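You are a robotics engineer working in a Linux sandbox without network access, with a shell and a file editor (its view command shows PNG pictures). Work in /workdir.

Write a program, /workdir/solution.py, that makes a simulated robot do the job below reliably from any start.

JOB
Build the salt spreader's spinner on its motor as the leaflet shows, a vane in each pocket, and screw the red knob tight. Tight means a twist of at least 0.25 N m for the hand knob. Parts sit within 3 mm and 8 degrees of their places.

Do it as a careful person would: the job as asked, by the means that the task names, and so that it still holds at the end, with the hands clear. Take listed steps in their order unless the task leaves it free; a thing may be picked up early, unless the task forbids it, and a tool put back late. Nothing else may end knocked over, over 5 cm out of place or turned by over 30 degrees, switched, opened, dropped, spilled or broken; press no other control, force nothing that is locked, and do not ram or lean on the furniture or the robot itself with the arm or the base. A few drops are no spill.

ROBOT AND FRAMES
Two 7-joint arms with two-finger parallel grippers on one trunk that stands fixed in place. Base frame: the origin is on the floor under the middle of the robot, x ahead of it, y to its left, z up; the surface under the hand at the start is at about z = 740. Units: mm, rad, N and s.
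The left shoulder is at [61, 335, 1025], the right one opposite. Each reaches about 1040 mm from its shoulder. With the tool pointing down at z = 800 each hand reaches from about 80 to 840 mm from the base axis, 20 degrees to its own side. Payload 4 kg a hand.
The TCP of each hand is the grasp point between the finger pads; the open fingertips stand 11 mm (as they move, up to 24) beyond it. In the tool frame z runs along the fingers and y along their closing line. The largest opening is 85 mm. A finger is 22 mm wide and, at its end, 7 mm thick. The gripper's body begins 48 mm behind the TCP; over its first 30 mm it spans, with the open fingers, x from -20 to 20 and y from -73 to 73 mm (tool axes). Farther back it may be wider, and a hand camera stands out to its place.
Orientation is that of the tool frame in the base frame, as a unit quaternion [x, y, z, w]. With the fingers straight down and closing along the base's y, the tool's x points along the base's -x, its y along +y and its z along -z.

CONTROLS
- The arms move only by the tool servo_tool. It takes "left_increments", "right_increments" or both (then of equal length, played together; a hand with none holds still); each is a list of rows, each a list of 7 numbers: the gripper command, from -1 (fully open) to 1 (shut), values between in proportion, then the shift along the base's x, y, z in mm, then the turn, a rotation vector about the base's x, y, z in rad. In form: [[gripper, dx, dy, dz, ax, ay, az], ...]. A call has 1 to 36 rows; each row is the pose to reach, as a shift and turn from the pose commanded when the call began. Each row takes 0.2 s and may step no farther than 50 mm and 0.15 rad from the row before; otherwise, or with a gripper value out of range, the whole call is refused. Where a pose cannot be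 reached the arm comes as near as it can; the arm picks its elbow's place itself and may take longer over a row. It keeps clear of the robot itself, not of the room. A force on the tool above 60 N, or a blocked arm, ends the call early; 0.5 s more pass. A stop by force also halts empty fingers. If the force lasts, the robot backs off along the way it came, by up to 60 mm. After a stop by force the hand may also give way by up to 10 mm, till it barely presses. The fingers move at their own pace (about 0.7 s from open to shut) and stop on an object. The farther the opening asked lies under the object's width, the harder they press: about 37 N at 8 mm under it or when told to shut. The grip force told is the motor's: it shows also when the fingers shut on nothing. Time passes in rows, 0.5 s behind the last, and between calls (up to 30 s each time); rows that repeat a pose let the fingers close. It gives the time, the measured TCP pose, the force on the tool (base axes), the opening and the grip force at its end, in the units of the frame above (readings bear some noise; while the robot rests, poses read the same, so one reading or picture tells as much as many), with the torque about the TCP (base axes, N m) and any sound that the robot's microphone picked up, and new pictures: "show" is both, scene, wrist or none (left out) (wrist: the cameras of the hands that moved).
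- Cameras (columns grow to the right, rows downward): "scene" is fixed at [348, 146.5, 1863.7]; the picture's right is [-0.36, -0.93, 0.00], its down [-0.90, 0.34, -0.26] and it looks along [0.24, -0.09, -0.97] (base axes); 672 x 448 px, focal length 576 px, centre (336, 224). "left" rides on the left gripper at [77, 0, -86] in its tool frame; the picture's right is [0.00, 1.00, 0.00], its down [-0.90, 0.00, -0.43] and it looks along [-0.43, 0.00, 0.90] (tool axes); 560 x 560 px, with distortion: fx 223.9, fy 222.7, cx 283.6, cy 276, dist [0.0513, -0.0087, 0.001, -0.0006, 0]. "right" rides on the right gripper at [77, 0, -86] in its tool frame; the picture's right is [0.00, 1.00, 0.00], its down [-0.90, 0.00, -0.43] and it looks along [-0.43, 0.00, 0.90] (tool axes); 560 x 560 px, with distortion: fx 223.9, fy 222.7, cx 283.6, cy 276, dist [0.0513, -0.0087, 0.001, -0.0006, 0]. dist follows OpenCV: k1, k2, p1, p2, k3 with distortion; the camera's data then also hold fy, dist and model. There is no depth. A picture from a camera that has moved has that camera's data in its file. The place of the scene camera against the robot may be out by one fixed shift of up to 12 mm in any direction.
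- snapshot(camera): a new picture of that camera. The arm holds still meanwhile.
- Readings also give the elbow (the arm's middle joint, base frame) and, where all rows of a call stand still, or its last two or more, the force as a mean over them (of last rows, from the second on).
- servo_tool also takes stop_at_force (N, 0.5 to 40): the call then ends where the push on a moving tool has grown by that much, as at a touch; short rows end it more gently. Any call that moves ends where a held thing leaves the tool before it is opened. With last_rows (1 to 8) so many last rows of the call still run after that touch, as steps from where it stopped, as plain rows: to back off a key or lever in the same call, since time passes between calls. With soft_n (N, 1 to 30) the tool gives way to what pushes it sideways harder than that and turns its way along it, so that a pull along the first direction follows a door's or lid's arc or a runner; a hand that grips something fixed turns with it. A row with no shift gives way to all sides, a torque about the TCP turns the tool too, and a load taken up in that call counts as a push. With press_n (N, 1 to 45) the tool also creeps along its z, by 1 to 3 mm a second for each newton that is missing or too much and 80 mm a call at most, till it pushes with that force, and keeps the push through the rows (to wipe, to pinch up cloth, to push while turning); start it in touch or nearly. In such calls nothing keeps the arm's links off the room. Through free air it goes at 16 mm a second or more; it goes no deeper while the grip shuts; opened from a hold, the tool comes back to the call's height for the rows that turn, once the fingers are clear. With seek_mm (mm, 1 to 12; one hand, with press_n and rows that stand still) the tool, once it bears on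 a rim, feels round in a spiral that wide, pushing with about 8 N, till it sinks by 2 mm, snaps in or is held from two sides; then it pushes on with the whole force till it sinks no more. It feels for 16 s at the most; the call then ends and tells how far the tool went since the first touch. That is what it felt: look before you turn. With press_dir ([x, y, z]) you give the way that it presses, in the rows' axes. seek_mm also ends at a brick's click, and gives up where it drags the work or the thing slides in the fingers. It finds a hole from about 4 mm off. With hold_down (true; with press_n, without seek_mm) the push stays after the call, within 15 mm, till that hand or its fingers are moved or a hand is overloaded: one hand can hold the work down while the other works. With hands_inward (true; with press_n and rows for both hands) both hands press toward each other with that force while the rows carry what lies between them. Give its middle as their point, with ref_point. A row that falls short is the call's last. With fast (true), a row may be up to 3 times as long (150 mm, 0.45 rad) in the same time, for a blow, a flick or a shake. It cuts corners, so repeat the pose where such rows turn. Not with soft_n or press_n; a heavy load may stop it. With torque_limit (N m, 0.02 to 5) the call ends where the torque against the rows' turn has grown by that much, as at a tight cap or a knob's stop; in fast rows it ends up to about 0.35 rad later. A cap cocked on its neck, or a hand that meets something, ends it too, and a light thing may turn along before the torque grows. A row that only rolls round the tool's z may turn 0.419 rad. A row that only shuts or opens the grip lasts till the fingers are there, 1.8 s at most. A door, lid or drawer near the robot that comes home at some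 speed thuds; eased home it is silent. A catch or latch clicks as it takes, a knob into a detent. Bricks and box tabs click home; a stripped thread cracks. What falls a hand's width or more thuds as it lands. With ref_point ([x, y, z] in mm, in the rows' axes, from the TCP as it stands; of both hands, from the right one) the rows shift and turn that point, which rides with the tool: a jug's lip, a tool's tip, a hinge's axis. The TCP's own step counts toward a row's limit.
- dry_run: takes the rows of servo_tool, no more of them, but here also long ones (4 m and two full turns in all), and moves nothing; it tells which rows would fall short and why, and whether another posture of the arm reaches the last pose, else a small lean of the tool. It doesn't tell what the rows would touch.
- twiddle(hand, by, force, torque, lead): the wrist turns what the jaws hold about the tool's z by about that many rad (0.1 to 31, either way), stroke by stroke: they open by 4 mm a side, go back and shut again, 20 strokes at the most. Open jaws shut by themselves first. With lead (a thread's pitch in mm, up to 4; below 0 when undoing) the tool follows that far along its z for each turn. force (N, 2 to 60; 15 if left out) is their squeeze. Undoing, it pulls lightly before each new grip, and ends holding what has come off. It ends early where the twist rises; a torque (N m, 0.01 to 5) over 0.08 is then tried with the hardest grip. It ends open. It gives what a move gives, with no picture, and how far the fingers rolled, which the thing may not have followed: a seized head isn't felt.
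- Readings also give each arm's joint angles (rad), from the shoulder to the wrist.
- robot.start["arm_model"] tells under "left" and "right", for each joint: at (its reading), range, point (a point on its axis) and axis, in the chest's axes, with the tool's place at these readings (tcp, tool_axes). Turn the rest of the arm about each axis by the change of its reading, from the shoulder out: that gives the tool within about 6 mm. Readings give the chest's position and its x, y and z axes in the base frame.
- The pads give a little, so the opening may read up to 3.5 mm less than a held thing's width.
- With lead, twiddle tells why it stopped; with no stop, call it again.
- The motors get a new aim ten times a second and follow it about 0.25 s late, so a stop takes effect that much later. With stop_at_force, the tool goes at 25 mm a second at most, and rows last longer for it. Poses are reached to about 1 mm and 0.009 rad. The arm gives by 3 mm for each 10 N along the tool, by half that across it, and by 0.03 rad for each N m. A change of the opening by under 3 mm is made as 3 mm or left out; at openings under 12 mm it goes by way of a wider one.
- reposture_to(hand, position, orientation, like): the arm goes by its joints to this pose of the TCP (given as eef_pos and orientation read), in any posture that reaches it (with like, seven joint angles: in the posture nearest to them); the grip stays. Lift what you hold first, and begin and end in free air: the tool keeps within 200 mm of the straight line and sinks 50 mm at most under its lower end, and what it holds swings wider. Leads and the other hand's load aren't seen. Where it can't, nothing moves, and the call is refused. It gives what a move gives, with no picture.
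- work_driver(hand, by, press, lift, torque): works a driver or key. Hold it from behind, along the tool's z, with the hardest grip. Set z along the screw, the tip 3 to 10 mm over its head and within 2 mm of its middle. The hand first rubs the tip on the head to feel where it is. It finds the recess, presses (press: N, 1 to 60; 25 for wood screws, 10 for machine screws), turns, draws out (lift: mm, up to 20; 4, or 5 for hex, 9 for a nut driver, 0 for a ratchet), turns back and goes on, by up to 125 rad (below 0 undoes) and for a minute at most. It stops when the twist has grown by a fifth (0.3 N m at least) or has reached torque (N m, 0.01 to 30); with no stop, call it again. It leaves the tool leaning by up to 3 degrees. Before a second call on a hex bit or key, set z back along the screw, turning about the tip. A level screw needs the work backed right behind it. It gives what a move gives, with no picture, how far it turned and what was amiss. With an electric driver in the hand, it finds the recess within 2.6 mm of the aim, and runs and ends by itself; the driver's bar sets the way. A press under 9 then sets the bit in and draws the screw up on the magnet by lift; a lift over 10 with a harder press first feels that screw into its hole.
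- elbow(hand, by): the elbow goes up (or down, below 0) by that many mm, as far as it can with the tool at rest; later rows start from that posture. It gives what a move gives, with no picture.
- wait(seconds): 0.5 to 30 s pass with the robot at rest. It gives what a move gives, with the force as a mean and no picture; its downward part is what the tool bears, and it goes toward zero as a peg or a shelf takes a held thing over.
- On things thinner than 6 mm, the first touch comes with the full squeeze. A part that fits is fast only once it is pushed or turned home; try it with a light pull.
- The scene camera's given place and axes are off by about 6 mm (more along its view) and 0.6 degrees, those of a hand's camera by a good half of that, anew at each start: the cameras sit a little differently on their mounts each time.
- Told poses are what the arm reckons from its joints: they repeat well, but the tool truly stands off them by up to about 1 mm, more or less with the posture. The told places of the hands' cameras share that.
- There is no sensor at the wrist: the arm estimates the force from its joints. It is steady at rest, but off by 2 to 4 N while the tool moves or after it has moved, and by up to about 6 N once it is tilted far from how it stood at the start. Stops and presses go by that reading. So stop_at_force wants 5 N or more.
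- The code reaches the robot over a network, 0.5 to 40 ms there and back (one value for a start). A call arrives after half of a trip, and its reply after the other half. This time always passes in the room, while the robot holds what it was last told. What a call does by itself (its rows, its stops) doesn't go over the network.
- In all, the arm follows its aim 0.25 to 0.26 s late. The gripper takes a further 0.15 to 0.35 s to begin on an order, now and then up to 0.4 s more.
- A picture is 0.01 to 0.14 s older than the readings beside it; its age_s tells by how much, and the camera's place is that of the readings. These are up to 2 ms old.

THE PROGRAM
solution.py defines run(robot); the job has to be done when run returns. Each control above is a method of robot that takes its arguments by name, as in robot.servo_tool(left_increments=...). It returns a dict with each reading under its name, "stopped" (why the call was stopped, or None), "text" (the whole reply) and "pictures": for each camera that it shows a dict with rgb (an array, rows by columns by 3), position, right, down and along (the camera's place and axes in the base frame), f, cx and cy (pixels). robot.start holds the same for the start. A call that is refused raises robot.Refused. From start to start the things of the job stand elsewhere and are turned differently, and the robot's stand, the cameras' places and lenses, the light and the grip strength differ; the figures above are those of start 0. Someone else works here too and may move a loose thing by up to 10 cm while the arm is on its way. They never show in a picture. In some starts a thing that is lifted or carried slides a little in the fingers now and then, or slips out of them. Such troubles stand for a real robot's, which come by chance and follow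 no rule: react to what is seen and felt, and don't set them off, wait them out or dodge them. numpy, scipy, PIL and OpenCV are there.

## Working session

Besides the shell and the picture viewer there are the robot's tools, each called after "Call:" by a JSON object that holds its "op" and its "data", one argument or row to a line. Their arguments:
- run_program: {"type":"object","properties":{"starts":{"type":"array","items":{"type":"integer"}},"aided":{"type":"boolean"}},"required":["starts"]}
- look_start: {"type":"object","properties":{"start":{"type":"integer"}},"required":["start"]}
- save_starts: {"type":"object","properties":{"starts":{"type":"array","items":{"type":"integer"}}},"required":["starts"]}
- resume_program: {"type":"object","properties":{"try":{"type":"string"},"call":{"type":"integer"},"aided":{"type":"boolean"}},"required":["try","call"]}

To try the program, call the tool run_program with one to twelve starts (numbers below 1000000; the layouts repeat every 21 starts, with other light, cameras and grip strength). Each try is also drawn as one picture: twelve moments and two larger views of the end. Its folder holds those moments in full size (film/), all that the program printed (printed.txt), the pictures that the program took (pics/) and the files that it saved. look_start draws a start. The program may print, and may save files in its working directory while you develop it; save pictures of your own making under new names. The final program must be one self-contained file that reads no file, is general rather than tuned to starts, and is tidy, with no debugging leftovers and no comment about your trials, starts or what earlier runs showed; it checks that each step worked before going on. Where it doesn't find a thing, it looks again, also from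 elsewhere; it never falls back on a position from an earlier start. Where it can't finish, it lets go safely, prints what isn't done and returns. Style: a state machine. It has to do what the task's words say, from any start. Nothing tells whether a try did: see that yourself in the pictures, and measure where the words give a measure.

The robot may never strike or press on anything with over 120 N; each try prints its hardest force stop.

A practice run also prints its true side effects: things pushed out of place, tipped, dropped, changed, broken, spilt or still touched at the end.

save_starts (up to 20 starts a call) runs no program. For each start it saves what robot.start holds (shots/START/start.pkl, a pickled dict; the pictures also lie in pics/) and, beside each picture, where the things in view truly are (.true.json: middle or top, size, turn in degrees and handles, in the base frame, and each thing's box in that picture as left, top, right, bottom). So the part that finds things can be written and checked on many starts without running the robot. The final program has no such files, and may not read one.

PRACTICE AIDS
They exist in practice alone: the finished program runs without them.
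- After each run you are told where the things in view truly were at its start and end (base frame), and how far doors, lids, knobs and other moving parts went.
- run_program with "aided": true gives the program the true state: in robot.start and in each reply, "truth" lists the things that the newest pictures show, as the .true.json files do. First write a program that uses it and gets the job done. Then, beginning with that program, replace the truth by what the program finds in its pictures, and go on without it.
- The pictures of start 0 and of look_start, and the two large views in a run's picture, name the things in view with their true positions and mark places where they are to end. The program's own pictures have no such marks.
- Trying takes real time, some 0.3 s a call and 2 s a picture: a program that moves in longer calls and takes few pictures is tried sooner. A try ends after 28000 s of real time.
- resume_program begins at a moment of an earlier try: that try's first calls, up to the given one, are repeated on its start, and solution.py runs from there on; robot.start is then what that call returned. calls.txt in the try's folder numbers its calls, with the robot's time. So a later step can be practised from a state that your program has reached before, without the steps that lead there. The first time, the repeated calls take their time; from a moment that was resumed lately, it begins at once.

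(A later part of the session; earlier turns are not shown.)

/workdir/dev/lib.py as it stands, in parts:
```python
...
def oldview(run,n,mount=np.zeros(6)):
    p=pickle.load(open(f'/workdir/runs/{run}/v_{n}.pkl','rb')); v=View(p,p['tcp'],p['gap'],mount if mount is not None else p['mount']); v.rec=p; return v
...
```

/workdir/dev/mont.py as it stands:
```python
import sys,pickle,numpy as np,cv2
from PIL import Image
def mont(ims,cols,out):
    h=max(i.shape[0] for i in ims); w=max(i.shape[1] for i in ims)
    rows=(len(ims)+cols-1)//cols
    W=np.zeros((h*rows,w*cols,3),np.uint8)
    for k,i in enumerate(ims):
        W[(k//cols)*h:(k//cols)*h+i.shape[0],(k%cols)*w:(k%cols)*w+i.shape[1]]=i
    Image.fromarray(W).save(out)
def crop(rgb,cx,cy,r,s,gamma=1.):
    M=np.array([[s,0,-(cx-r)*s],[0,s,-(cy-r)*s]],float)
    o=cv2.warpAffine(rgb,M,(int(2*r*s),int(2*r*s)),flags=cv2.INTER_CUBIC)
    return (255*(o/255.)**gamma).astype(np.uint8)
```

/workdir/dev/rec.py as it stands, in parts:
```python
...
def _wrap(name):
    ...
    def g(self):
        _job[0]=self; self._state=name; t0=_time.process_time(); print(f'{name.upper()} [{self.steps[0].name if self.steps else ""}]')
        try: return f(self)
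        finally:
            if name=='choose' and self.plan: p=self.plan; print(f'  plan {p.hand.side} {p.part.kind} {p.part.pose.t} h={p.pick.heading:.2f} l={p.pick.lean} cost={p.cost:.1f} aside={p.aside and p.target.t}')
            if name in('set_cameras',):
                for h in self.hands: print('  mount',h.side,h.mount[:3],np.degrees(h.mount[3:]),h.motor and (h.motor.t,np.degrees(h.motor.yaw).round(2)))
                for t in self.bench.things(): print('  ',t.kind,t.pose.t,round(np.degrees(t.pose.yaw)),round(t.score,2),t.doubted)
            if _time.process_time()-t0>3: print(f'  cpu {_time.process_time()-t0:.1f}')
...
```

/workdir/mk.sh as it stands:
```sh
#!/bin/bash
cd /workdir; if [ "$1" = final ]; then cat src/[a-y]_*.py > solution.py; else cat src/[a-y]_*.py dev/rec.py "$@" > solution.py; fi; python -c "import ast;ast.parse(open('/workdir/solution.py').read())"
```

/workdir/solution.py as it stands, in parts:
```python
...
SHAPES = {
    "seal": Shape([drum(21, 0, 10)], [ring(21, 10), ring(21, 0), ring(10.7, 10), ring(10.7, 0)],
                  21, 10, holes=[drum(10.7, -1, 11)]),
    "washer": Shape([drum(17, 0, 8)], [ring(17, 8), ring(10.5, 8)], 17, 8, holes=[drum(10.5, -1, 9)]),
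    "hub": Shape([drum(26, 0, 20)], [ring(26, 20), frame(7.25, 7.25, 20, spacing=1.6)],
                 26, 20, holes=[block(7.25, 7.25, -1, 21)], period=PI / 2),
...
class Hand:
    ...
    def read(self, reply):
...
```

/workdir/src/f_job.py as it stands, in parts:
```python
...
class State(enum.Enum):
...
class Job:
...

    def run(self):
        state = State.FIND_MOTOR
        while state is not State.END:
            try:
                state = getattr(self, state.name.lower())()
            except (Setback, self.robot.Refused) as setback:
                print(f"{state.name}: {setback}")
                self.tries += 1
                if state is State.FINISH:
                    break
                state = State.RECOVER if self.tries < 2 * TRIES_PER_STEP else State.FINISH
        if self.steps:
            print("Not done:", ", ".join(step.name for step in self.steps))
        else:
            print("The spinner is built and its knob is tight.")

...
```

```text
Not done: vane 1, vane 2, vane 3, vane 4, cone, agitator, washer, knob

start 27: the program ran to its end; ended at 234 s after 124 calls; force stops 0; side effects: none; picture: runs/010_start27/film.png
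truly, at the start (base frame, mm): shaft seal middle [574.0, -155.0, 745.0], turned -71.0 degrees; drive hub middle [545.0, -248.0, 750.0], turned -76.0 degrees; spinner disc middle [588.0, 285.0, 752.0], turned -61.0 degrees; spinner vane middle [664.0, -126.0, 754.0], turned -22.0 degrees; spinner vane middle [652.0, -205.0, 754.0], turned 15.0 degrees; spinner vane middle [660.0, -277.0, 754.0], turned 6.0 degrees; spinner vane middle [599.0, -329.0, 754.0], turned 5.0 degrees; clamp cone middle [647.0, -404.0, 757.0], turned -100.0 degrees; salt agitator middle [763.0, -202.0, 749.0], turned -30.0 degrees; thrust washer middle [753.0, -333.0, 744.0], turned -104.0 degrees; hand knob middle [467.0, 46.0, 755.0], turned -89.0 degrees
truly, at the end (base frame, mm): spinner disc middle [660.0, 0.0, 827.0], turned -90.0 degrees; spinner vane middle [480.0, -380.0, 754.0], turned 90.0 degrees; spinner vane middle [720.0, 0.0, 835.0], turned 0.0 degrees; spinner vane middle [660.0, -277.0, 754.0], turned 6.0 degrees; spinner vane middle [599.0, -329.0, 754.0], turned 5.0 degrees; clamp cone middle [647.0, -404.0, 757.0], turned -100.0 degrees; salt agitator middle [763.0, -202.0, 749.0], turned -30.0 degrees; thrust washer middle [753.0, -333.0, 744.0], turned -104.0 degrees; hand knob middle [467.0, 46.0, 755.0], turned -89.0 degrees
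 -203.61  754.  ] -164.4 tilt 0.0
    r t=199 n=2 [ 648.8 -204.6  776.9] h=0.27 l=0.20 err=[-0.05 -0.04 -0.12] F=[-0.8 -1.1  1.5] gap=12.0  
    r t=200 n=6 [ 649.3 -205.   832.2] h=0.27 l=0.20 err=[ 0.5 -0.4  0.3] F=[-0.1 -1.3  0. ] gap=12.0  
CARRY [vane 1]
    r t=205 n=20 [711.7  -1.  895.1] h=0.00 l=0.20 err=[-0.65  0.03 -0.3 ] F=[ 0.9 -0.5 -1. ] gap=12.0  
SEAT_VANE [vane 1]
    r t=206 n=3 [712.   -0.9 877.1] h=0.00 l=0.20 err=[0.3 0.1 0. ] F=[-0.7 -0.2  0.3] gap=12.0  
    look 33 true [716.0, -2.0, 854.0] yaw 0.0 tilt 0 | mine [714.9   -0.89 854.26] -179.9 tilt 0.1
    r t=207 n=2 [713.3   0.6 876.8] h=0.00 l=0.20 err=[-0.26 -0.11 -0.3 ] F=[-0.6 -2.8  2.5] gap=12.0  
    r t=209 n=4 [713.3   0.3 867.8] h=0.00 l=0.20 err=[-0.26 -0.41  0.12] F=[-0.7 -1.   1.4] gap=12.0 {'stop_at_force': 8} 
    r t=211 n=10 [714.2   1.  857.6] h=0.00 l=0.21 err=[0.64 0.29 1.92] F=[-3.4 -1.8  4.5] gap=12.0 {'stop_at_force': 8} 
    r t=212 n=2 [714.5   1.  857.3] h=0.00 l=0.21 err=[0.94 0.29 2.62] F=[-4.1 -2.3  6.7] gap=12.0 {'stop_at_force': 14} 
    r t=215 n=14 [716.2   1.  856.2] h=0.00 l=0.22 err=[ 1.7  0.  -1.1] F=[-1.9 -1.7  6.2] gap=12.0 {'press_n': 7, 'press_dir': [0, 0, -1]} 
CHECK [vane 1]
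    r t=218 n=2 [716.1   0.9 856.6] h=0.00 l=0.22 err=[-0.1 -0.1  0.4] F=[-0.7 -0.8 -1.9] gap=24.8  
    r t=219 n=5 [714.7   0.9 895.8] h=0.00 l=0.21 err=[-1.4  0.  -5.8] F=[-0.8 -1.1 -1.2] gap=24.8  
    r t=220 n=2 [715.8   1.2 901.3] h=0.00 l=0.22 err=[-0.3  0.3 -0.3] F=[ 0.  -2.  -0.6] gap=24.8  
    look 34 true [720.0, 0.0, 835.0] yaw 0.0 tilt 5 | mine [719.27   0.67 833.41] -179.9 tilt 1.3
    r t=224 n=18 [719.2 -29.5 913.1] h=-1.57 l=-0.30 err=[-0.07 -0.2  -0.44] F=[-1.7  0.2 -0.7] gap=24.8  
    look 35 true [720.0, 0.0, 835.0] yaw 0.0 tilt 5 | mine [719.27   0.67 833.41] -179.9 tilt 1.3
check vane 1 [ 5.72  0.79 -1.98  5.32  0.73  5.39] 0.8000816993464053 [np.True_, np.False_]
CHECK: the vane does not sit
RECOVER [vane 1]
    r t=225 n=1 [719.  -29.3 912.4] h=-1.56 l=-0.30 err=[-0.2  0.2 -0.7] F=[-2.   0.3 -1.1] gap=24.8  
CHOOSE [vane 1]
No way to take the vane.
FINISH [vane 1]
    r t=230 n=22 [ 479.1 -284.3  979.5] h=1.16 l=-0.02 err=[ 0.04 -0.14  0.  ] F=[-2.6  0.2 -1.1] gap=24.8  
    r t=233 n=11 [ 369.6 -399.7 1009. ] h=2.40 l=0.10 err=[-0.4  0.3 -1. ] F=[-0.3  2.1  0. ] gap=24.8  
    l t=234 n=2 [ 369.6  400.2 1009.7] h=-2.40 l=0.10 err=[-0.4  0.2 -0.3] F=[0.8 0.7 1.3] gap=48.7  
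Not done: vane 1, vane 2, vane 3, vane 4, cone, agitator, washer, knob

start 28: the program ran to its end; ended at 287 s after 148 calls; force stops 0; side effects: none; picture: runs/010_start28/film.png
truly, at the start (base frame, mm): shaft seal middle [488.0, -116.0, 745.0], turned -80.0 degrees; drive hub middle [471.0, -225.0, 750.0], turned -81.0 degrees; spinner disc middle [613.0, 285.0, 752.0], turned -55.0 degrees; spinner vane middle [780.0, -135.0, 754.0], turned -19.0 degrees; spinner vane middle [742.0, -247.0, 754.0], turned 19.0 degrees; spinner vane middle [584.0, -275.0, 754.0], turned -13.0 degrees; spinner vane middle [633.0, -190.0, 754.0], turned 32.0 degrees; clamp cone middle [672.0, -398.0, 757.0], turned -87.0 degrees; salt agitator middle [659.0, -99.0, 749.0], turned -68.0 degrees; thrust washer middle [728.0, -306.0, 744.0], turned -96.0 degrees; hand knob middle [496.0, 94.0, 755.0], turned -124.0 degrees
truly, at the end (base frame, mm): spinner disc middle [660.0, 0.0, 827.0], turned -90.0 degrees; spinner vane middle [780.0, -135.0, 754.0], turned -19.0 degrees; spinner vane middle [660.0, 59.0, 835.0], turned 90.0 degrees; spinner vane middle [584.0, -275.0, 754.0], turned -13.0 degrees; spinner vane middle [716.0, 0.0, 832.0], turned -1.0 degrees; clamp cone middle [672.0, -398.0, 757.0], turned -87.0 degrees; salt agitator middle [521.0, -379.0, 749.0], turned -90.0 degrees; thrust washer middle [728.0, -306.0, 744.0], turned -96.0 degrees; hand knob middle [496.0, 94.0, 755.0], turned -124.0 degrees
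  0.08] F=[-0.5  0.6  1.9] gap=24.8 {'stop_at_force': 10} 
    look 37 true [742.0, -247.0, 754.0] yaw 19.0 tilt 0 | mine [ 743.13 -247.5   754.  ] -161.4 tilt 0.0
    r t=253 n=2 [ 739.2 -247.8  777.3] h=0.33 l=0.20 err=[-0.56  0.83  0.28] F=[-0.4  0.5  2.3] gap=11.9  
    r t=255 n=6 [ 739.6 -247.4  832.4] h=0.33 l=0.20 err=[0.4 0.4 0.1] F=[-0.4  0.8  0.5] gap=11.9  
CARRY [vane 2]
    r t=264 n=36 [659.8  53.6 897.2] h=1.58 l=0.20 err=[-0.54  0.19  0.63] F=[-0.9  0.8  0.5] gap=11.9  
SEAT_VANE [vane 2]
    r t=265 n=3 [659.9  53.7 878.6] h=1.58 l=0.20 err=[ 0.1  0.1 -0.6] F=[-0.2  1.5  2.6] gap=11.9  
    look 38 true [659.0, 57.0, 856.0] yaw 91.0 tilt 0 | mine [659.82  55.8  855.35] -89.3 tilt 0.2
    r t=266 n=2 [660.8  55.  878.6] h=1.58 l=0.20 err=[0.21 0.88 0.  ] F=[-0.7 -0.3  1.4] gap=11.9  
    r t=267 n=4 [660.9  54.8 867.9] h=1.58 l=0.20 err=[ 0.31  0.68 -0.17] F=[0.5 2.1 1.7] gap=11.9 {'stop_at_force': 8} 
    r t=270 n=9 [661.   54.6 857.6] h=1.57 l=0.20 err=[0.41 0.48 1.53] F=[-0.7 -0.8  4.7] gap=11.9 {'stop_at_force': 8} 
    r t=270 n=2 [660.8  54.6 857.4] h=1.57 l=0.20 err=[0.21 0.48 2.33] F=[-0.5 -0.9  5.2] gap=11.9 {'stop_at_force': 14} 
    r t=274 n=14 [661.3  56.  857.1] h=1.57 l=0.21 err=[ 0.5  1.4 -0.3] F=[0.  1.2 6.8] gap=11.9 {'press_n': 7, 'press_dir': [0, 0, -1]} 
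CHECK [vane 2]
    r t=276 n=2 [661.2  56.  857.3] h=1.57 l=0.21 err=[-0.1  0.   0.2] F=[0.6 0.3 0.9] gap=24.1  
    r t=277 n=5 [660.6  55.5 898.6] h=1.57 l=0.20 err=[-0.6 -0.5 -3.7] F=[-1.6  0.1  0.1] gap=24.1  
    r t=278 n=2 [661.1  55.8 902.4] h=1.57 l=0.21 err=[-0.1 -0.2  0.1] F=[-1.4  0.4  2. ] gap=24.1  
    look 39 true [660.0, 59.0, 835.0] yaw 90.0 tilt 5 | mine [661.17  58.34 833.89] -89.9 tilt 0.3
    r t=282 n=15 [631.3  58.1 914.1] h=3.14 l=-0.30 err=[ 0.1  -0.24  0.09] F=[ 0.7 -0.6  1.7] gap=24.1  
    look 40 true [660.0, 59.0, 835.0] yaw 90.0 tilt 5 | mine [661.17  58.34 833.89] -89.9 tilt 0.3
check vane 2 [ 0.85  5.43 -0.56  0.79  5.07  6.42] 0.8694522471910113 [np.True_, np.False_]
CHECK: the vane does not sit
RECOVER [vane 2]
    r t=283 n=1 [631.2  58.2 913.6] h=3.14 l=-0.30 err=[-0.1  0.1 -0.5] F=[ 0.6 -0.4  1.7] gap=24.1  
CHOOSE [vane 2]
No way to take the vane.
FINISH [vane 2]
    r t=286 n=15 [ 369.3 -401.1 1010. ] h=2.40 l=0.10 err=[-0.7 -1.1  0. ] F=[0.6 1.  1.8] gap=24.1  
    l t=287 n=2 [ 370.1  399.8 1010.5] h=-2.40 l=0.10 err=[ 0.1 -0.2  0.5] F=[ 1.   1.  -0.6] gap=49.3  
Not done: vane 2, vane 3, vane 4, cone, agitator, washer, knob

start 29: the program ran to its end; ended at 755 s after 299 calls; force stops 0; side effects: none; picture: runs/010_start29/film.png
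truly, at the start (base frame, mm): shaft seal middle [493.0, -64.0, 745.0], turned -91.0 degrees; drive hub middle [430.0, -189.0, 750.0], turned -82.0 degrees; spinner disc middle [588.0, 264.0, 752.0], turned -88.0 degrees; spinner vane middle [619.0, -100.0, 754.0], turned -32.0 degrees; spinner vane middle [744.0, -170.0, 754.0], turned 15.0 degrees; spinner vane middle [569.0, -217.0, 754.0], turned 15.0 degrees; spinner vane middle [749.0, -362.0, 754.0], turned 12.0 degrees; clamp cone middle [519.0, -319.0, 757.0], turned -77.0 degrees; salt agitator middle [727.0, -88.0, 749.0], turned -57.0 degrees; thrust washer middle [669.0, -179.0, 744.0], turned -60.0 degrees; hand knob middle [604.0, 75.0, 755.0], turned -87.0 degrees
truly, at the end (base frame, mm): spinner disc middle [660.0, 0.0, 827.0], turned -90.0 degrees; spinner vane middle [660.0, -56.0, 832.0], turned 90.0 degrees; spinner vane middle [660.0, 56.0, 832.0], turned 89.0 degrees; spinner vane middle [715.0, -1.0, 832.0], turned 0.0 degrees; spinner vane middle [604.0, 0.0, 832.0], turned 0.0 degrees; clamp cone middle [660.0, 0.0, 841.0], turned -92.0 degrees; salt agitator middle [660.0, 0.0, 867.0], turned -88.0 degrees; thrust washer middle [660.0, 0.0, 880.0], turned -60.0 degrees; hand knob middle [660.0, 0.0, 899.0], turned 159.0 degrees
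.096, -0.332, 0.468, 0.288, 1.599, 2.658]
left_elbow: [401.1, 178.1, 1219.0]
right_eef_pos: [369.3, -399.4, 1009.9]
right_orientation: [0.362, 0.931, 0.014, -0.045]
right_ft_force: [1.2, 1.8, -0.3]
right_mean force: [1.2, 1.75, -0.33]
right_wrist_torque: [-0.27, 0.14, 0.05]
right_finger_gap: 46.8
right_grasp_force: 0.0
right_joint angles: [0.524, 0.161, 0.913, 1.869, -0.161, 1.269, 2.847]
right_elbow: [125.8, -300.9, 1439.2]
chest position: [0.1, 0.1, 1024.9]
chest axes: [[1.0, 0.0, 0.0], [0.0, 1.0, 0.0], [0.0, 0.0, 1.0]]
fingers rolled: 12.566
strokes: 5
time: 737.7
left_eef_pos: [659.7, -0.9, 920.1]
left_orientation: [0.986, -0.168, 0.0, 0.004]
left_ft_force: [-0.2, 0.5, -0.2]
left_mean force: [-0.22, 0.85, -0.37]
left_wrist_torque: [-0.2, 0.08, 0.08]
left_finger_gap: 61.2
left_grasp_force: 0.0
left_joint angles: [0.506, 1.073, 0.031, 0.485, -0.035, 1.581, -0.154]
left_elbow: [385.9, 156.0, 1226.1]
right_eef_pos: [369.3, -399.5, 1009.9]
right_orientation: [0.362, 0.931, 0.014, -0.045]
right_ft_force: [1.3, 1.6, -0.3]
right_mean force: [1.35, 1.6, -0.33]
right_wrist_torque: [-0.22, 0.1, 0.11]
right_finger_gap: 46.8
right_grasp_force: 0.0
right_joint angles: [0.522, 0.161, 0.911, 1.869, -0.161, 1.269, 2.845]
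right_elbow: [125.8, -300.9, 1439.2]
chest position: [0.1, 0.1, 1024.9]
chest axes: [[1.0, 0.0, 0.0], [0.0, 1.0, 0.0], [0.0, 0.0, 1.0]]
fingers rolled: 10.542
strokes: 6
stopped: the twist at the wrist rose to the torque asked for
CHECK [knob]
    l t=739 n=2 [659.7  -0.9 920.1] h=-0.34 l=0.00 err=[0. 0. 0.] F=[-0.1  0.4 -0.1] gap=51.1  
    l t=741 n=5 [659.5  -0.2 965.1] h=-0.34 l=0.00 err=[-0.2  0.7  0. ] F=[-4.4  1.  -0.4] gap=51.1  
    look 77 true [660.0, 0.0, 899.0] yaw 159.0 tilt 0 | mine [659.05  -0.8  904.23] -19.2 tilt 0.8
    l t=745 n=21 [659.1  29.7 984.7] h=1.57 l=-0.30 err=[0.05 0.54 0.34] F=[-0.5  0.9  0.7] gap=51.1  
    look 78 true [660.0, 0.0, 899.0] yaw 159.0 tilt 0 | mine [659.05  -0.8  904.23] -19.2 tilt 0.8
check knob [ 0.21 -0.43 -0.04] 0.763968253968254 [np.True_, np.True_]
CHOOSE []
  plan left knob [659.51  -1.12 884.84] h=-1.30 l=0.0 cost=3.5 aside=False
FINISH []
    r t=748 n=2 [ 369.3 -399.4 1009.9] h=2.40 l=0.09 err=[-0.7  0.6 -0.1] F=[ 0.8  1.  -0.9] gap=46.8  
    l t=753 n=22 [ 459.8  284.5 1002.1] h=-1.16 l=-0.02 err=[-0.54  0.22  0.01] F=[-3.   0.8  2.6] gap=51.1  
    l t=755 n=11 [ 369.8  400.2 1010.3] h=-2.40 l=0.10 err=[-0.2  0.2  0.3] F=[-1.1  2.5  1.4] gap=51.1  
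The spinner is built and its knob is tight.

start 30: the program ran to its end; ended at 271 s after 139 calls; force stops 0; side effects: none; picture: runs/010_start30/film.png
truly, at the start (base frame, mm): shaft seal middle [478.0, -100.0, 745.0], turned -67.0 degrees; drive hub middle [492.0, -241.0, 750.0], turned -109.0 degrees; spinner disc middle [577.0, 293.0, 752.0], turned -85.0 degrees; spinner vane middle [737.0, -146.0, 754.0], turned -2.0 degrees; spinner vane middle [619.0, -231.0, 754.0], turned 6.0 degrees; spinner vane middle [639.0, -131.0, 754.0], turned 3.0 degrees; spinner vane middle [631.0, -355.0, 754.0], turned -16.0 degrees; clamp cone middle [411.0, -277.0, 757.0], turned -91.0 degrees; salt agitator middle [750.0, -224.0, 749.0], turned -60.0 degrees; thrust washer middle [809.0, -309.0, 744.0], turned -87.0 degrees; hand knob middle [566.0, 12.0, 755.0], turned -74.0 degrees
truly, at the end (base frame, mm): spinner disc middle [660.0, -1.0, 827.0], turned -90.0 degrees; spinner vane middle [720.0, 0.0, 835.0], turned 0.0 degrees; spinner vane middle [619.0, -231.0, 754.0], turned 6.0 degrees; spinner vane middle [639.0, -131.0, 754.0], turned 3.0 degrees; spinner vane middle [631.0, -355.0, 754.0], turned -16.0 degrees; clamp cone middle [411.0, -277.0, 757.0], turned -91.0 degrees; salt agitator middle [750.0, -224.0, 749.0], turned -60.0 degrees; thrust washer middle [809.0, -309.0, 744.0], turned -87.0 degrees; hand knob middle [500.0, 20.0, 755.0], turned -105.0 degrees
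80.02  754.  ] -135.3 tilt 0.0
    r t=234 n=2 [ 507.8 -383.   776.6] h=0.78 l=0.20 err=[-0.36 -0.48 -0.42] F=[ 1.   1.2 -0.8] gap=12.2  
    r t=236 n=6 [ 507.3 -383.2  831.9] h=0.78 l=0.20 err=[-0.5 -0.2  0.3] F=[-0.1  0.5 -0.6] gap=12.2  
CARRY [vane 1]
    r t=242 n=30 [712.5  -1.3 894.9] h=-0.01 l=0.20 err=[-0.14  0.24 -0.23] F=[ 0.  -0.3  0.6] gap=12.2  
SEAT_VANE [vane 1]
    r t=244 n=3 [712.1  -1.3 876.4] h=-0.01 l=0.20 err=[-0.4  0.  -0.5] F=[-0.4  0.5 -0.9] gap=12.2  
    look 36 true [716.0, -1.0, 854.0] yaw 0.0 tilt 0 | mine [715.51  -1.39 853.87] 179.5 tilt 0.1
    r t=245 n=2 [713.6  -1.2 876.1] h=-0.01 l=0.20 err=[-0.19  0.05 -0.3 ] F=[-0.9  0.1 -0.4] gap=12.2  
    r t=246 n=4 [714.   -1.4 866.4] h=-0.01 l=0.20 err=[ 0.21 -0.15 -0.69] F=[-1.4 -0.4  0.2] gap=12.2 {'stop_at_force': 8} 
    r t=248 n=9 [714.1  -1.3 857.1] h=-0.01 l=0.21 err=[ 0.31 -0.05  2.01] F=[0.9 0.4 2. ] gap=12.2 {'stop_at_force': 8} 
    r t=250 n=2 [714.2  -1.1 856.9] h=-0.01 l=0.21 err=[0.41 0.15 2.81] F=[-0.5  0.1  3.4] gap=12.2 {'stop_at_force': 14} 
    r t=253 n=14 [715.9  -0.5 856. ] h=-0.01 l=0.22 err=[ 1.7  0.6 -0.9] F=[0.2 0.7 5.6] gap=12.2 {'press_n': 7, 'press_dir': [0, 0, -1]} 
CHECK [vane 1]
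    r t=255 n=2 [715.6  -0.4 856.2] h=-0.01 l=0.22 err=[-0.3  0.1  0.2] F=[ 0.6  0.8 -0.8] gap=24.7  
    r t=256 n=5 [713.5  -1.1 896.2] h=-0.01 l=0.21 err=[-2.1 -0.7 -5. ] F=[-0.1  0.2 -0.4] gap=24.7  
    r t=257 n=2 [716.2   0.3 901.4] h=-0.01 l=0.22 err=[0.6 0.7 0.2] F=[-0.5  0.  -0.9] gap=24.7  
    look 37 true [720.0, 0.0, 835.0] yaw 0.0 tilt 5 | mine [719.46  -0.45 833.55] 179.7 tilt 1.3
    r t=261 n=18 [719.6 -29.9 913.4] h=-1.57 l=-0.30 err=[ 0.14  0.52 -0.27] F=[ 1.1  1.2 -0.7] gap=24.7  
    look 38 true [720.0, 0.0, 835.0] yaw 0.0 tilt 5 | mine [719.46  -0.45 833.55] 179.7 tilt 1.3
check vane 1 [ 5.65  0.74 -1.07  5.29  0.73  5.95] 0.8698216340621404 [np.True_, np.False_]
CHECK: the vane does not sit
RECOVER [vane 1]
    r t=262 n=1 [719.7 -30.  913.4] h=-1.57 l=-0.30 err=[ 0.1 -0.1  0. ] F=[ 1.   1.1 -0.9] gap=24.7  
CHOOSE [vane 1]
No way to take the vane.
FINISH [vane 1]
    r t=267 n=22 [ 479.5 -284.1  979.2] h=1.16 l=-0.03 err=[ 0.22  0.27 -0.61] F=[-0.3  0.5 -0.8] gap=24.7  
    r t=270 n=11 [ 370.2 -400.3 1010.1] h=2.40 l=0.10 err=[ 0.2 -0.3  0.1] F=[ 0.5  0.9 -1.5] gap=24.7  
    l t=271 n=2 [ 370.2  399.2 1010.5] h=-2.40 l=0.10 err=[ 0.2 -0.8  0.5] F=[0.4 0.4 0.5] gap=48.3  
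Not done: vane 1, vane 2, vane 3, vane 4, cone, agitator, washer, knob

start 31: the program ran to its end; ended at 273 s after 142 calls; force stops 0; side effects: none; picture: runs/010_start31/film.png
truly, at the start (base frame, mm): shaft seal middle [500.0, -36.0, 745.0], turned -75.0 degrees; drive hub middle [465.0, -159.0, 750.0], turned -107.0 degrees; spinner disc middle [600.0, 260.0, 752.0], turned -89.0 degrees; spinner vane middle [709.0, -89.0, 754.0], turned -11.0 degrees; spinner vane middle [649.0, -145.0, 754.0], turned -35.0 degrees; spinner vane middle [647.0, -256.0, 754.0], turned 12.0 degrees; spinner vane middle [647.0, -344.0, 754.0], turned 25.0 degrees; clamp cone middle [552.0, -243.0, 757.0], turned -114.0 degrees; salt agitator middle [753.0, -219.0, 749.0], turned -48.0 degrees; thrust washer middle [730.0, -327.0, 744.0], turned -86.0 degrees; hand knob middle [537.0, 37.0, 755.0], turned -110.0 degrees
truly, at the end (base frame, mm): spinner disc middle [660.0, 0.0, 827.0], turned -90.0 degrees; spinner vane middle [480.0, -379.0, 754.0], turned 90.0 degrees; spinner vane middle [649.0, -145.0, 754.0], turned -35.0 degrees; spinner vane middle [647.0, -256.0, 754.0], turned 12.0 degrees; spinner vane middle [720.0, 0.0, 835.0], turned 0.0 degrees; clamp cone middle [552.0, -243.0, 757.0], turned -114.0 degrees; salt agitator middle [753.0, -219.0, 749.0], turned -48.0 degrees; thrust washer middle [730.0, -327.0, 744.0], turned -86.0 degrees; hand knob middle [430.0, 260.0, 755.0], turned 165.0 degrees
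 -343.8   754.  ] -155.2 tilt 0.0
    r t=237 n=2 [ 644.  -344.7  776.9] h=0.43 l=0.20 err=[-0.16  0.59 -0.12] F=[ 1.4 -1.6  2.6] gap=12.0  
    r t=239 n=6 [ 644.3 -344.3  832.2] h=0.43 l=0.20 err=[0.3 0.4 0.3] F=[ 0.9 -1.5 -0.8] gap=12.0  
CARRY [vane 1]
    r t=245 n=26 [713.3  -0.7 894.8] h=-0.00 l=0.20 err=[ 0.34  0.04 -0.52] F=[ 0.9 -1.5  0.3] gap=12.0  
SEAT_VANE [vane 1]
    r t=246 n=3 [713.5  -0.3 876.4] h=-0.00 l=0.20 err=[ 0.2  0.4 -0.4] F=[-0.3 -2.   0.7] gap=12.0  
    look 36 true [717.0, 0.0, 853.0] yaw 0.0 tilt 0 | mine [715.84  -0.35 853.54] 179.8 tilt 0.2
    r t=247 n=2 [714.6  -1.3 876.9] h=-0.01 l=0.20 err=[ 0.47 -0.16  0.5 ] F=[ 0.1 -0.7  0.6] gap=12.0  
    r t=248 n=4 [714.4  -0.6 867.7] h=-0.01 l=0.19 err=[0.27 0.54 0.54] F=[-0.6 -1.7  1.3] gap=12.0 {'stop_at_force': 8} 
    r t=251 n=10 [714.2  -0.1 857.5] h=-0.01 l=0.20 err=[0.07 1.04 2.34] F=[ 0.4 -1.1  3.8] gap=12.0 {'stop_at_force': 8} 
    r t=252 n=2 [714.3  -0.1 857.3] h=-0.01 l=0.20 err=[0.17 1.04 3.14] F=[ 0.  -1.3  4.6] gap=12.0 {'stop_at_force': 14} 
    r t=255 n=14 [716.5  -0.2 856.5] h=-0.01 l=0.21 err=[ 2.2 -0.1 -0.8] F=[ 1.8 -1.2  5.5] gap=12.0 {'press_n': 7, 'press_dir': [0, 0, -1]} 
CHECK [vane 1]
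    r t=257 n=2 [716.9  -0.1 856.1] h=-0.01 l=0.21 err=[ 0.4  0.1 -0.4] F=[ 0.5 -1.1 -0.2] gap=24.8  
    r t=258 n=5 [715.2   0.3 895.1] h=-0.01 l=0.20 err=[-1.7  0.4 -6. ] F=[ 0.7 -2.9  1.4] gap=24.8  
    r t=259 n=2 [716.5  -0.5 902.1] h=-0.01 l=0.21 err=[-0.4 -0.4  1. ] F=[ 0.6 -2.1  2.5] gap=24.8  
    look 37 true [720.0, 0.0, 835.0] yaw 0.0 tilt 5 | mine [719.11  -0.28 833.67] 179.5 tilt 1.0
    r t=264 n=18 [719.  -30.8 914.2] h=-1.57 l=-0.30 err=[-0.11 -0.55  0.41] F=[-1.1 -1.1  0.6] gap=24.8  
    look 38 true [720.0, 0.0, 835.0] yaw 0.0 tilt 5 | mine [719.11  -0.28 833.67] 179.5 tilt 1.0
check vane 1 [ 5.64  0.45 -0.76  5.3   0.46  5.96] 0.9176003126628453 [np.True_, np.False_]
CHECK: the vane does not sit
RECOVER [vane 1]
    r t=265 n=1 [719.  -30.9 914.5] h=-1.57 l=-0.30 err=[ 0.  -0.1  0.3] F=[-1.1 -1.   0.7] gap=24.8  
CHOOSE [vane 1]
No way to take the vane.
FINISH [vane 1]
    r t=270 n=22 [ 478.9 -284.4  980.3] h=1.16 l=-0.02 err=[-0.16  0.26  0.14] F=[ 0.5 -1.3  0.6] gap=24.8  
    r t=272 n=11 [ 369.3 -399.9 1010.3] h=2.40 l=0.10 err=[-0.7  0.1  0.3] F=[1.6 1.2 1.5] gap=24.8  
    l t=273 n=2 [ 369.8  400.  1010.2] h=-2.40 l=0.10 err=[-0.2  0.   0.2] F=[1.4 0.6 0.1] gap=48.3  
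Not done: vane 1, vane 2, vane 3, vane 4, cone, agitator, washer, knob

start 32: the program ran to its end; ended at 283 s after 142 calls; force stops 0; side effects: none; picture: runs/010_start32/film.png
truly, at the start (base frame, mm): shaft seal middle [542.0, -120.0, 745.0], turned -82.0 degrees; drive hub middle [438.0, -188.0, 750.0], turned -108.0 degrees; spinner disc middle [616.0, 286.0, 752.0], turned -48.0 degrees; spinner vane middle [672.0, -98.0, 754.0], turned 10.0 degrees; spinner vane middle [570.0, -215.0, 754.0], turned 3.0 degrees; spinner vane middle [636.0, -273.0, 754.0], turned -15.0 degrees; spinner vane middle [646.0, -333.0, 754.0], turned -26.0 degrees; clamp cone middle [533.0, -321.0, 757.0], turned -120.0 degrees; salt agitator middle [750.0, -211.0, 749.0], turned -36.0 degrees; thrust washer middle [858.0, -223.0, 744.0], turned -100.0 degrees; hand knob middle [639.0, 95.0, 755.0], turned -92.0 degrees
truly, at the end (base frame, mm): spinner disc middle [660.0, 0.0, 827.0], turned -88.0 degrees; spinner vane middle [431.0, -259.0, 754.0], turned 135.0 degrees; spinner vane middle [715.0, 2.0, 832.0], turned 2.0 degrees; spinner vane middle [636.0, -273.0, 754.0], turned -15.0 degrees; spinner vane middle [646.0, -333.0, 754.0], turned -26.0 degrees; clamp cone middle [533.0, -321.0, 757.0], turned -120.0 degrees; salt agitator middle [750.0, -211.0, 749.0], turned -36.0 degrees; thrust washer middle [858.0, -223.0, 744.0], turned -100.0 degrees; hand knob middle [440.0, 299.0, 755.0], turned -90.0 degrees
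0.21 err=[ 0.43  0.09 -0.04] F=[-2.2 -1.1  0.3] gap=12.0  
SEAT_VANE [vane 1]
    r t=242 n=3 [714.1   0.  878.1] h=-0.00 l=0.21 err=[0.  0.  0.4] F=[-1.5  0.1 -0.5] gap=12.0  
    look 36 true [718.0, 1.0, 855.0] yaw 0.0 tilt 0 | mine [716.8    0.03 854.94] 179.8 tilt 0.2
    r t=243 n=2 [714.4   1.  878.5] h=0.03 l=0.21 err=[ 0.74 -0.16  0.4 ] F=[-0.9  0.1 -0.2] gap=12.0  
    r t=244 n=4 [713.5   1.  867.2] h=0.03 l=0.21 err=[-0.16 -0.16  0.43] F=[-0.4  0.2 -0.1] gap=12.0 {'stop_at_force': 8} 
    r t=247 n=10 [714.5   1.4 860.7] h=0.03 l=0.20 err=[0.84 0.24 5.93] F=[-2.  -0.2  6.8] gap=12.0 {'stop_at_force': 8} 
    r t=248 n=3 [714.7   1.5 860.6] h=0.03 l=0.20 err=[1.04 0.34 6.83] F=[-2.2 -0.4  8.1] gap=12.0 {'stop_at_force': 14} 
    r t=261 n=3 [711.3   1.2 856.1] h=0.04 l=0.26 err=[-3.4 -0.3 -4.5] F=[-3.1  0.3  1. ] gap=12.0 {'press_n': 9, 'press_dir': [0, 0, -1], 'seek_mm': 3} the right tool went since the first touch: [-3.3, -0.2, -4.4] stopped in row 3 (right hand): it sank and bears again, or is held from two sides; the c
    r t=264 n=14 [711.4   1.5 855.8] h=0.04 l=0.26 err=[ 0.1  0.3 -0.3] F=[-6.5 -0.9  6.8] gap=12.0 {'press_n': 7, 'press_dir': [0, 0, -1]} 
CHECK [vane 1]
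    r t=266 n=2 [711.1   1.3 856. ] h=0.04 l=0.26 err=[-0.3 -0.2  0.2] F=[-1.7  0.4 -0.1] gap=24.8  
    r t=268 n=5 [712.1   1.5 896. ] h=0.04 l=0.26 err=[ 1.   0.2 -5. ] F=[-0.2  0.1 -1.8] gap=24.8  
    r t=269 n=2 [711.    1.5 901.3] h=0.04 l=0.26 err=[-0.1  0.2  0.3] F=[-1.7  0.1 -1.3] gap=24.8  
    look 37 true [715.0, 2.0, 832.0] yaw 2.0 tilt 0 | mine [715.3    0.51 832.87] -178.1 tilt 3.7
    r t=273 n=19 [715.3 -29.6 914.4] h=-1.57 l=-0.30 err=[-0.   -0.14  1.4 ] F=[-0.1 -1.6 -1.1] gap=24.8  
    look 38 true [715.0, 2.0, 832.0] yaw 2.0 tilt 0 | mine [715.3    0.51 832.87] -178.1 tilt 3.7
check vane 1 [-1.04  0.19 -1.1  -1.12  1.11 -3.62] 0.8501461988304093 [np.True_, np.False_]
CHECK: the vane does not sit
RECOVER [vane 1]
    r t=274 n=1 [715.3 -29.7 914.5] h=-1.57 l=-0.29 err=[ 0.  -0.1  0.1] F=[-0.5 -1.8 -2.2] gap=24.8  
CHOOSE [vane 1]
No way to take the vane.
FINISH [vane 1]
    r t=279 n=22 [ 477.4 -284.   980.4] h=1.16 l=-0.02 err=[-0.51  0.28  0.24] F=[-0.9 -1.1 -3. ] gap=24.8  
    r t=282 n=11 [ 370.1 -400.4 1009.9] h=2.40 l=0.10 err=[ 0.1 -0.4 -0.1] F=[-0.5  0.8 -1.3] gap=24.8  
    l t=283 n=2 [ 369.9  399.3 1010.5] h=-2.40 l=0.10 err=[-0.1 -0.7  0.5] F=[-0.9 -0.9  1. ] gap=49.2  
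Not done: vane 1, vane 2, vane 3, vane 4, cone, agitator, washer, knob
```

```bash
cd /workdir; head -12 runs/010_start26/calls.txt; for s in 21 22 23 24 25 26 27 28 29 30 31 32; do echo "== $s"; grep -E "^check|^[A-Z_]+: |^The |left the tool" runs/010_start$s/printed.txt | sed 's/np.//g' | cut -c1-130 | grep -v "^check \(seal\|hub\|disc\)" ; done 2>&1 | cut -c1-140 | head -120
```

```text
1 3.8 s servo_tool
2 5.9 s servo_tool
3 5.9 s snapshot
4 9.1 s servo_tool
5 9.1 s snapshot
6 10.7 s servo_tool
7 10.7 s snapshot
8 14.1 s servo_tool
9 14.1 s snapshot
10 15.5 s servo_tool
11 15.6 s snapshot
12 30.1 s servo_tool
== 21
check vane 1 [ 0.12  0.73 -1.42  0.12  0.22 -2.18] 0.8787878787878788 [True_, False_]
check vane 2 [-0.87  4.7  -0.31  0.11  4.43  5.6 ] 0.7859890791759743 [True_, False_]
CHECK: the vane does not sit
== 22
check vane 1 [ 0.5  -0.33 -0.79  0.5  -0.43 -0.6 ] 0.8863636363636365 [True_, False_]
check vane 2 [ 0.87  0.5  -1.85  0.39  0.49 -1.03] 0.9166666666666667 [True_, False_]
check vane 3 [-0.84  0.81 -1.46 -0.77  0.92  1.47] 0.8861715749039693 [True_, False_]
check vane 4 [-0.29  0.23 -0.31 -0.56  0.23 -0.83] 0.8210922787193974 [True_, False_]
check cone [0.64 0.37 0.55] 0.7954864769933263 [True_, True_]
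check agitator [ 0.64 -0.27 -0.51] 0.7395253985910271 [True_, False_]
check washer [0.57 0.26 0.13] 0.8743686868686869 [True_, True_]
check knob [-0.64 -0.89  0.8 ] 0.752551724137931 [True_, True_]
The spinner is built and its knob is tight.
== 23
check vane 1 [-0.28  0.36  2.75 -0.4  -1.08 -0.98] 0.7947771397320208 [True_, True_]
check vane 2 [ 1.18  0.23 -1.72  0.61  0.23 -1.31] 0.8757575757575757 [True_, False_]
GRASP: the vane is not between the fingers
check vane 3 [-0.45 -1.   -0.4  -0.45 -0.93 -0.97] 0.9402298850574713 [True_, False_]
check vane 4 [-0.4   0.63 -0.32 -0.36  0.65 -1.63] 0.8166666666666667 [True_, False_]
check cone [ 0.77  0.23 -0.07] 0.8152462960617957 [True_, True_]
check agitator [ 1.13 -0.33 -0.65] 0.7736763934999127 [True_, True_]
check washer [ 0.23 -0.83 -0.38] 0.9331168831168831 [True_, True_]
check knob [-0.12 -0.41 -0.36] 0.7865684093437153 [True_, True_]
The spinner is built and its knob is tight.
== 24
check vane 1 [ 0.72  0.79 -0.47  0.71  0.64  0.95] 0.9001865671641791 [True_, False_]
check vane 2 [ 0.62 -0.34 -2.17  0.99 -0.34 -2.79] 0.8494791666666667 [True_, False_]
check vane 3 [ 0.45  0.43 -0.75  0.46  0.28 -1.6 ] 0.8438697318007663 [True_, False_]
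check vane 4 [ 0.65 -0.11 -2.4   0.25 -0.11 -2.41] 0.8293650793650793 [True_, False_]
check cone [ 0.59 -0.12 -0.  ] 0.840956340956341 [True_, True_]
check agitator [ 0.22 -0.57 -0.28] 0.7308080808080808 [True_, False_]
check washer [ 0.12 -0.12  0.68] 0.8692279942279942 [True_, True_]
check knob [-0.12 -0.46  0.09] 0.7321438315054292 [True_, True_]
The spinner is built and its knob is tight.
== 25
The vane is not where it was.
check vane 1 [ 0.86  0.75 -1.28  0.87  0.32 -0.55] 0.8745762711864407 [True_, False_]
check vane 2 [-0.09  5.18 -0.58  0.61  4.84  6.09] 0.8778317152103561 [True_, False_]
CHECK: the vane does not sit
== 26
    r t=144 n=18 [ 479.3 -219.6  832.8] h=1.04 l=0.30 err=[ 49.3  135.47   0.56] F=[ 0.1  0.2 -0.5] gap=0.0  stopped in row 9 (rig
CARRY: the right hand did not get through: stopped in row 9 (right hand): the held thing left the tool; the commanded pose is now 
check vane 1 [ 5.36  0.09 -0.67  5.03  0.54  6.06] 0.852092352092352 [True_, False_]
CHECK: the vane does not sit
== 27
check vane 1 [ 5.72  0.79 -1.98  5.32  0.73  5.39] 0.8000816993464053 [True_, False_]
CHECK: the vane does not sit
== 28
check vane 1 [-0.69  0.66  1.61 -0.78  0.85 -1.76] 0.8556410256410256 [True_, False_]
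check vane 2 [ 0.85  5.43 -0.56  0.79  5.07  6.42] 0.8694522471910113 [True_, False_]
CHECK: the vane does not sit
== 29
check vane 1 [ 0.39 -0.44 -0.66  0.39 -0.83 -0.41] 0.8696969696969697 [True_, False_]
check vane 2 [-0.68  0.45 -0.14 -0.7   0.45 -0.06] 0.9123669123669124 [True_, False_]
check vane 3 [-0.77  0.7  -0.72 -0.75  0.79  0.77] 0.9027777777777778 [True_, False_]
check vane 4 [-0.83 -0.48 -0.46 -0.64 -0.48 -0.74] 0.906060606060606 [True_, False_]
check cone [-0.01  0.58  0.36] 0.8290123456790124 [True_, True_]
check agitator [ 0.55 -0.12 -0.78] 0.7213261648745519 [True_, False_]
check washer [-1.02  0.25 -0.2 ] 0.8831168831168832 [True_, True_]
check knob [ 0.21 -0.43 -0.04] 0.763968253968254 [True_, True_]
The spinner is built and its knob is tight.
== 30
check vane 1 [ 5.65  0.74 -1.07  5.29  0.73  5.95] 0.8698216340621404 [True_, False_]
CHECK: the vane does not sit
== 31
check vane 1 [ 5.64  0.45 -0.76  5.3   0.46  5.96] 0.9176003126628453 [True_, False_]
CHECK: the vane does not sit
== 32
check vane 1 [-1.04  0.19 -1.1  -1.12  1.11 -3.62] 0.8501461988304093 [True_, False_]
CHECK: the vane does not sit
```

```bash
cd /workdir/dev; cat > t15.py <<'E'
from lib import *
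ims=[]
for run,n in (('010_start32','038'),('010_start26','036'),('010_start22','065')):
    v=oldview(run,n,None); ims.append(cv2.resize(v.rgb[130:430,130:430],None,fx=1.7,fy=1.7,interpolation=cv2.INTER_CUBIC))
cv2.imwrite('/tmp/m.png',np.hstack(ims)[...,::-1])
E
python t15.py
```

```text
(no output)
```

View /tmp/m.png

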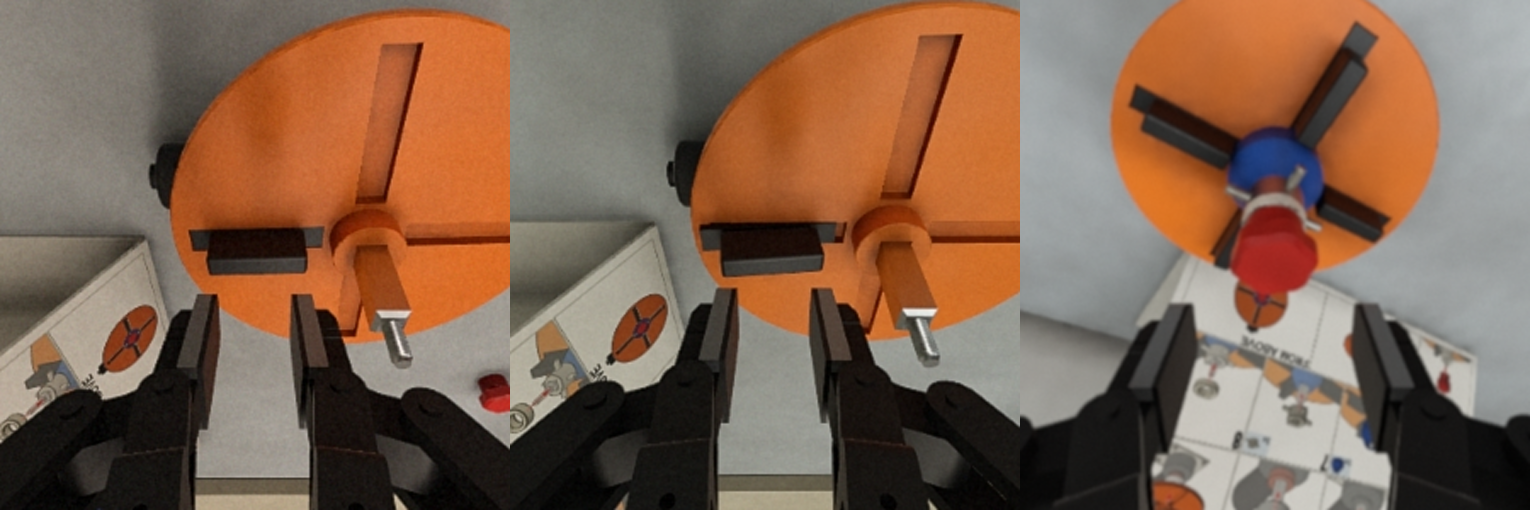

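```bash
cd /workdir; grep -B14 -A12 "GRASP: the vane is not" runs/010_start23/printed.txt | cut -c1-170
python - <<'E'
p='/workdir/dev/rec.py'; s=open(p).read()
s=s.replace("_n=[0];","""import builtins as _bi
_log=open('log.txt','w',buffering=1); _calls=[0]
def print(*a):
    t=' '.join(map(str,a)); _log.write(t+'\\n')
    if not t.startswith(' ') and not t.startswith('check') and not t.endswith(']'): _bi.print(t[:110])
def _pack(o,memo):
    if isinstance(o,(list,tuple)): return type(o)(_pack(x,memo) for x in o)
    if isinstance(o,dict): return {k:_pack(x,memo) for k,x in o.items()}
    if type(o).__name__ in ('Job','Hand','Bench','Thing','Pose','Plan','Stance','Step','Grip'):
        if id(o) not in memo:
            memo[id(o)]=d={'__c':type(o).__name__}
            d.update({k:_pack(x,memo) for k,x in o.__dict__.items() if k not in('robot','shape','_r')})
        return memo[id(o)]
    return o
def _unpack(d,robot,memo):
    if isinstance(d,(list,tuple)): return type(d)(_unpack(x,robot,memo) for x in d)
    if isinstance(d,dict) and '__c' in d:
        if id(d) not in memo:
            c=globals()[d['__c']]; o=memo[id(d)]=c.__new__(c)
            if c is Job: o.__init__(robot)
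            if c is Bench: o.__init__()
            o.__dict__.update({k:_unpack(x,robot,memo) for k,x in d.items() if k!='__c'})
            if c in(Job,Hand): o.robot=robot
            if c is Thing: o.shape=SHAPES[o.kind]
        return memo[id(d)]
    if isinstance(d,dict): return {k:_unpack(x,robot,memo) for k,x in d.items()}
    return d
class _Counted:
    def __init__(s,r): s._r=r; s.start=r.start; s.Refused=r.Refused
    def __getattr__(s,n):
        f=getattr(s._r,n)
        def g(**k):
            _calls[0]+=1; r=f(**k)
            if n=='twiddle': print('    twiddle',k,r['stopped'],[l for l in r['text'].split('\\n') if any(w in l for w in('rolled','strokes',k['hand']+'_eef',k['hand']+'_wrist'))])
            return r
        return g
_run=run
def run(robot): _run(_Counted(robot))
_n=[0];""")
s=s.replace("""print(f'{name.upper()} [{self.steps[0].name if self.steps else ""}]')""","""print(f'{name.upper()} @{_calls[0]} [{self.steps[0].name if self.steps else ""}]')
        _pk.dump((name,_pack(self,{})),open(f'job_{_calls[0]:03d}_{name}.pkl','wb'))""")
open(p,'w').write(s)
open('/workdir/dev/resume.sh','w').write('''#!/bin/bash
# usage: resume.sh RUN jobfile-stem [extra.py]  : builds solution.py that resumes
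cd /workdir; ./mk.sh $3
python - "$1" "$2" <<'P'
import sys,base64,glob
f=glob.glob(f'/workdir/runs/{sys.argv[1]}/job_{sys.argv[2]}*.pkl'); print(f)
b=base64.b64encode(open(sorted(f)[0],'rb').read()).decode()
open('/workdir/solution.py','a').write(f"""
import base64 as _b64
def run(robot):
    name,d=_pk.loads(_b64.b64decode('{b}')); _calls[0]={int(sys.argv[2][:3])}
    J=_unpack(d,_Counted(robot),{{}}); J._state=name; _job[0]=J
    if 'experiment' in globals(): return experiment(J)
    J.run(State[name.upper()])
""")
P
''')
p='/workdir/src/f_job.py'; s=open(p).read()
s=s.replace("""    def run(self):
        state = State.FIND_MOTOR
""","""    def run(self, state=State.FIND_MOTOR):
""")
open(p,'w').write(s)
E
chmod +x dev/resume.sh
```

```text
    look 46 true [661.0, 56.0, 832.0] yaw 90.0 tilt 0 | mine [660.63  56.27 831.97] -89.9 tilt 0.4
    r t=304 n=15 [630.6  56.7 912.9] h=3.15 l=-0.30 err=[-0.07  0.43  0.8 ] F=[ 1.2 -0.6  0.4] gap=24.1  
    look 47 true [661.0, 56.0, 832.0] yaw 90.0 tilt 0 | mine [660.63  56.27 831.97] -89.9 tilt 0.4
check vane 2 [ 1.18  0.23 -1.72  0.61  0.23 -1.31] 0.8757575757575757 [np.True_, np.False_]
CHOOSE [vane 3]
  plan right vane [ 599.39 -329.2   740.  ] h=0.27 l=0.2 cost=1.5 aside=False
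APPROACH [vane 3]
    r t=310 n=25 [ 597.2 -313.7  940.6] h=0.39 l=0.18 err=[-0.22  0.34  0.6 ] F=[-0.3 -1.1  1.8] gap=24.1  
    r t=311 n=6 [ 596.3 -330.1  832.8] h=0.28 l=0.21 err=[0.32 0.06 0.78] F=[0.2 0.7 0.8] gap=24.1  
    look 48 true [601.0, -332.0, 754.0] yaw 19.0 tilt 0 | mine [ 599.39 -329.2   754.  ] -164.3 tilt 0.0
GRASP [vane 3]
    r t=313 n=3 [ 598.2 -332.9  817.9] h=0.34 l=0.20 err=[ 0.65 -0.39  0.88] F=[-0.5  0.   0.7] gap=24.1  
    r t=315 n=10 [ 598.5 -332.3  777.5] h=0.34 l=0.20 err=[0.95 0.21 0.48] F=[-0.8 -1.7  0.9] gap=24.1 {'stop_at_force': 10} 
    look 49 true [604.0, -251.0, 754.0] yaw 14.0 tilt 0 | mine [ 600.9  -331.34  754.  ] -160.8 tilt 0.0
GRASP: the vane is not between the fingers
RECOVER [vane 3]
    r t=317 n=5 [ 598.5 -332.   833.2] h=0.34 l=0.20 err=[0.   0.3  1.18] F=[-0.3 -0.5 -0.4] gap=24.1  
CHOOSE [vane 3]
  plan right vane [ 647.75 -215.78  740.  ] h=-0.36 l=0.2 cost=1.8 aside=False
APPROACH [vane 3]
    r t=319 n=7 [ 644.4 -213.8  832.5] h=-0.36 l=0.21 err=[-0.02  0.73  0.48] F=[ 0.  -0.8  0.6] gap=24.1  
    look 50 true [648.0, -217.0, 754.0] yaw -21.0 tilt 0 | mine [ 647.75 -215.78  754.  ] 159.5 tilt 0.0
GRASP [vane 3]
    r t=320 n=3 [ 643.7 -215.3  817.4] h=-0.36 l=0.21 err=[-0.22  0.24  0.38] F=[-0.5 -1.6  2.2] gap=24.1  
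    r t=322 n=10 [ 644.6 -215.7  777.7] h=-0.35 l=0.21 err=[ 0.68 -0.16  0.68] F=[ 1.6 -0.4  1. ] gap=24.1 {'stop_at_force': 10} 
    look 51 true [648.0, -217.0, 754.0] yaw -21.0 tilt 0 | mine [ 647.24 -216.8   754.  ] 159.3 tilt 0.0
    r t=324 n=2 [ 644.6 -215.7  777.8] h=-0.36 l=0.21 err=[ 0.68 -0.16  0.78] F=[ 1.  -0.1  0.7] gap=12.0  
```

```bash
cd /workdir; grep -n -E " (22[5-9]|23[0-6])\.[0-9] s" runs/010_start26/calls.txt
cat > solution.py <<'E'
import numpy as np
def run(robot):
    def show(tag,r):
        t=[(x['centre'],x['tilt']) for x in r.get('truth') or [] if 'vane' in x['name'] and x['centre'][2]>800]
        q=r['right_orientation']
        print(tag,r['right_eef_pos'],r['right_ft_force'],round(2*q[2],3),t,(r['stopped'] or '')[:20])
    show('0',robot.start)
    for i in range(7):
        show('in',robot.servo_tool(right_increments=[[1,-1,0,0,0,0,0],[1,-2,0,0,0,0,0]],press_n=7,press_dir=[0,0,-1],show='wrist'))
    for i in range(9):
        show('out',robot.servo_tool(right_increments=[[1,1,0,0,0,0,0],[1,2,0,0,0,0,0]],press_n=7,press_dir=[0,0,-1],show='wrist'))
    try: show('both',robot.servo_tool(right_increments=[[1,-i,0,0,0,0,0] for i in range(1,21)],press_n=7,press_dir=[0,0,-1],stop_at_force=8,show='wrist'))
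    except robot.Refused as e: print(e)
E
```

```text
114:114 225.0 s servo_tool
115:115 225.0 s snapshot
116:116 226.1 s servo_tool
117:117 227.4 s servo_tool
118:118 229.7 s servo_tool
119:119 230.6 s servo_tool
120:120 234.0 s servo_tool
121:121 236.3 s servo_tool
```

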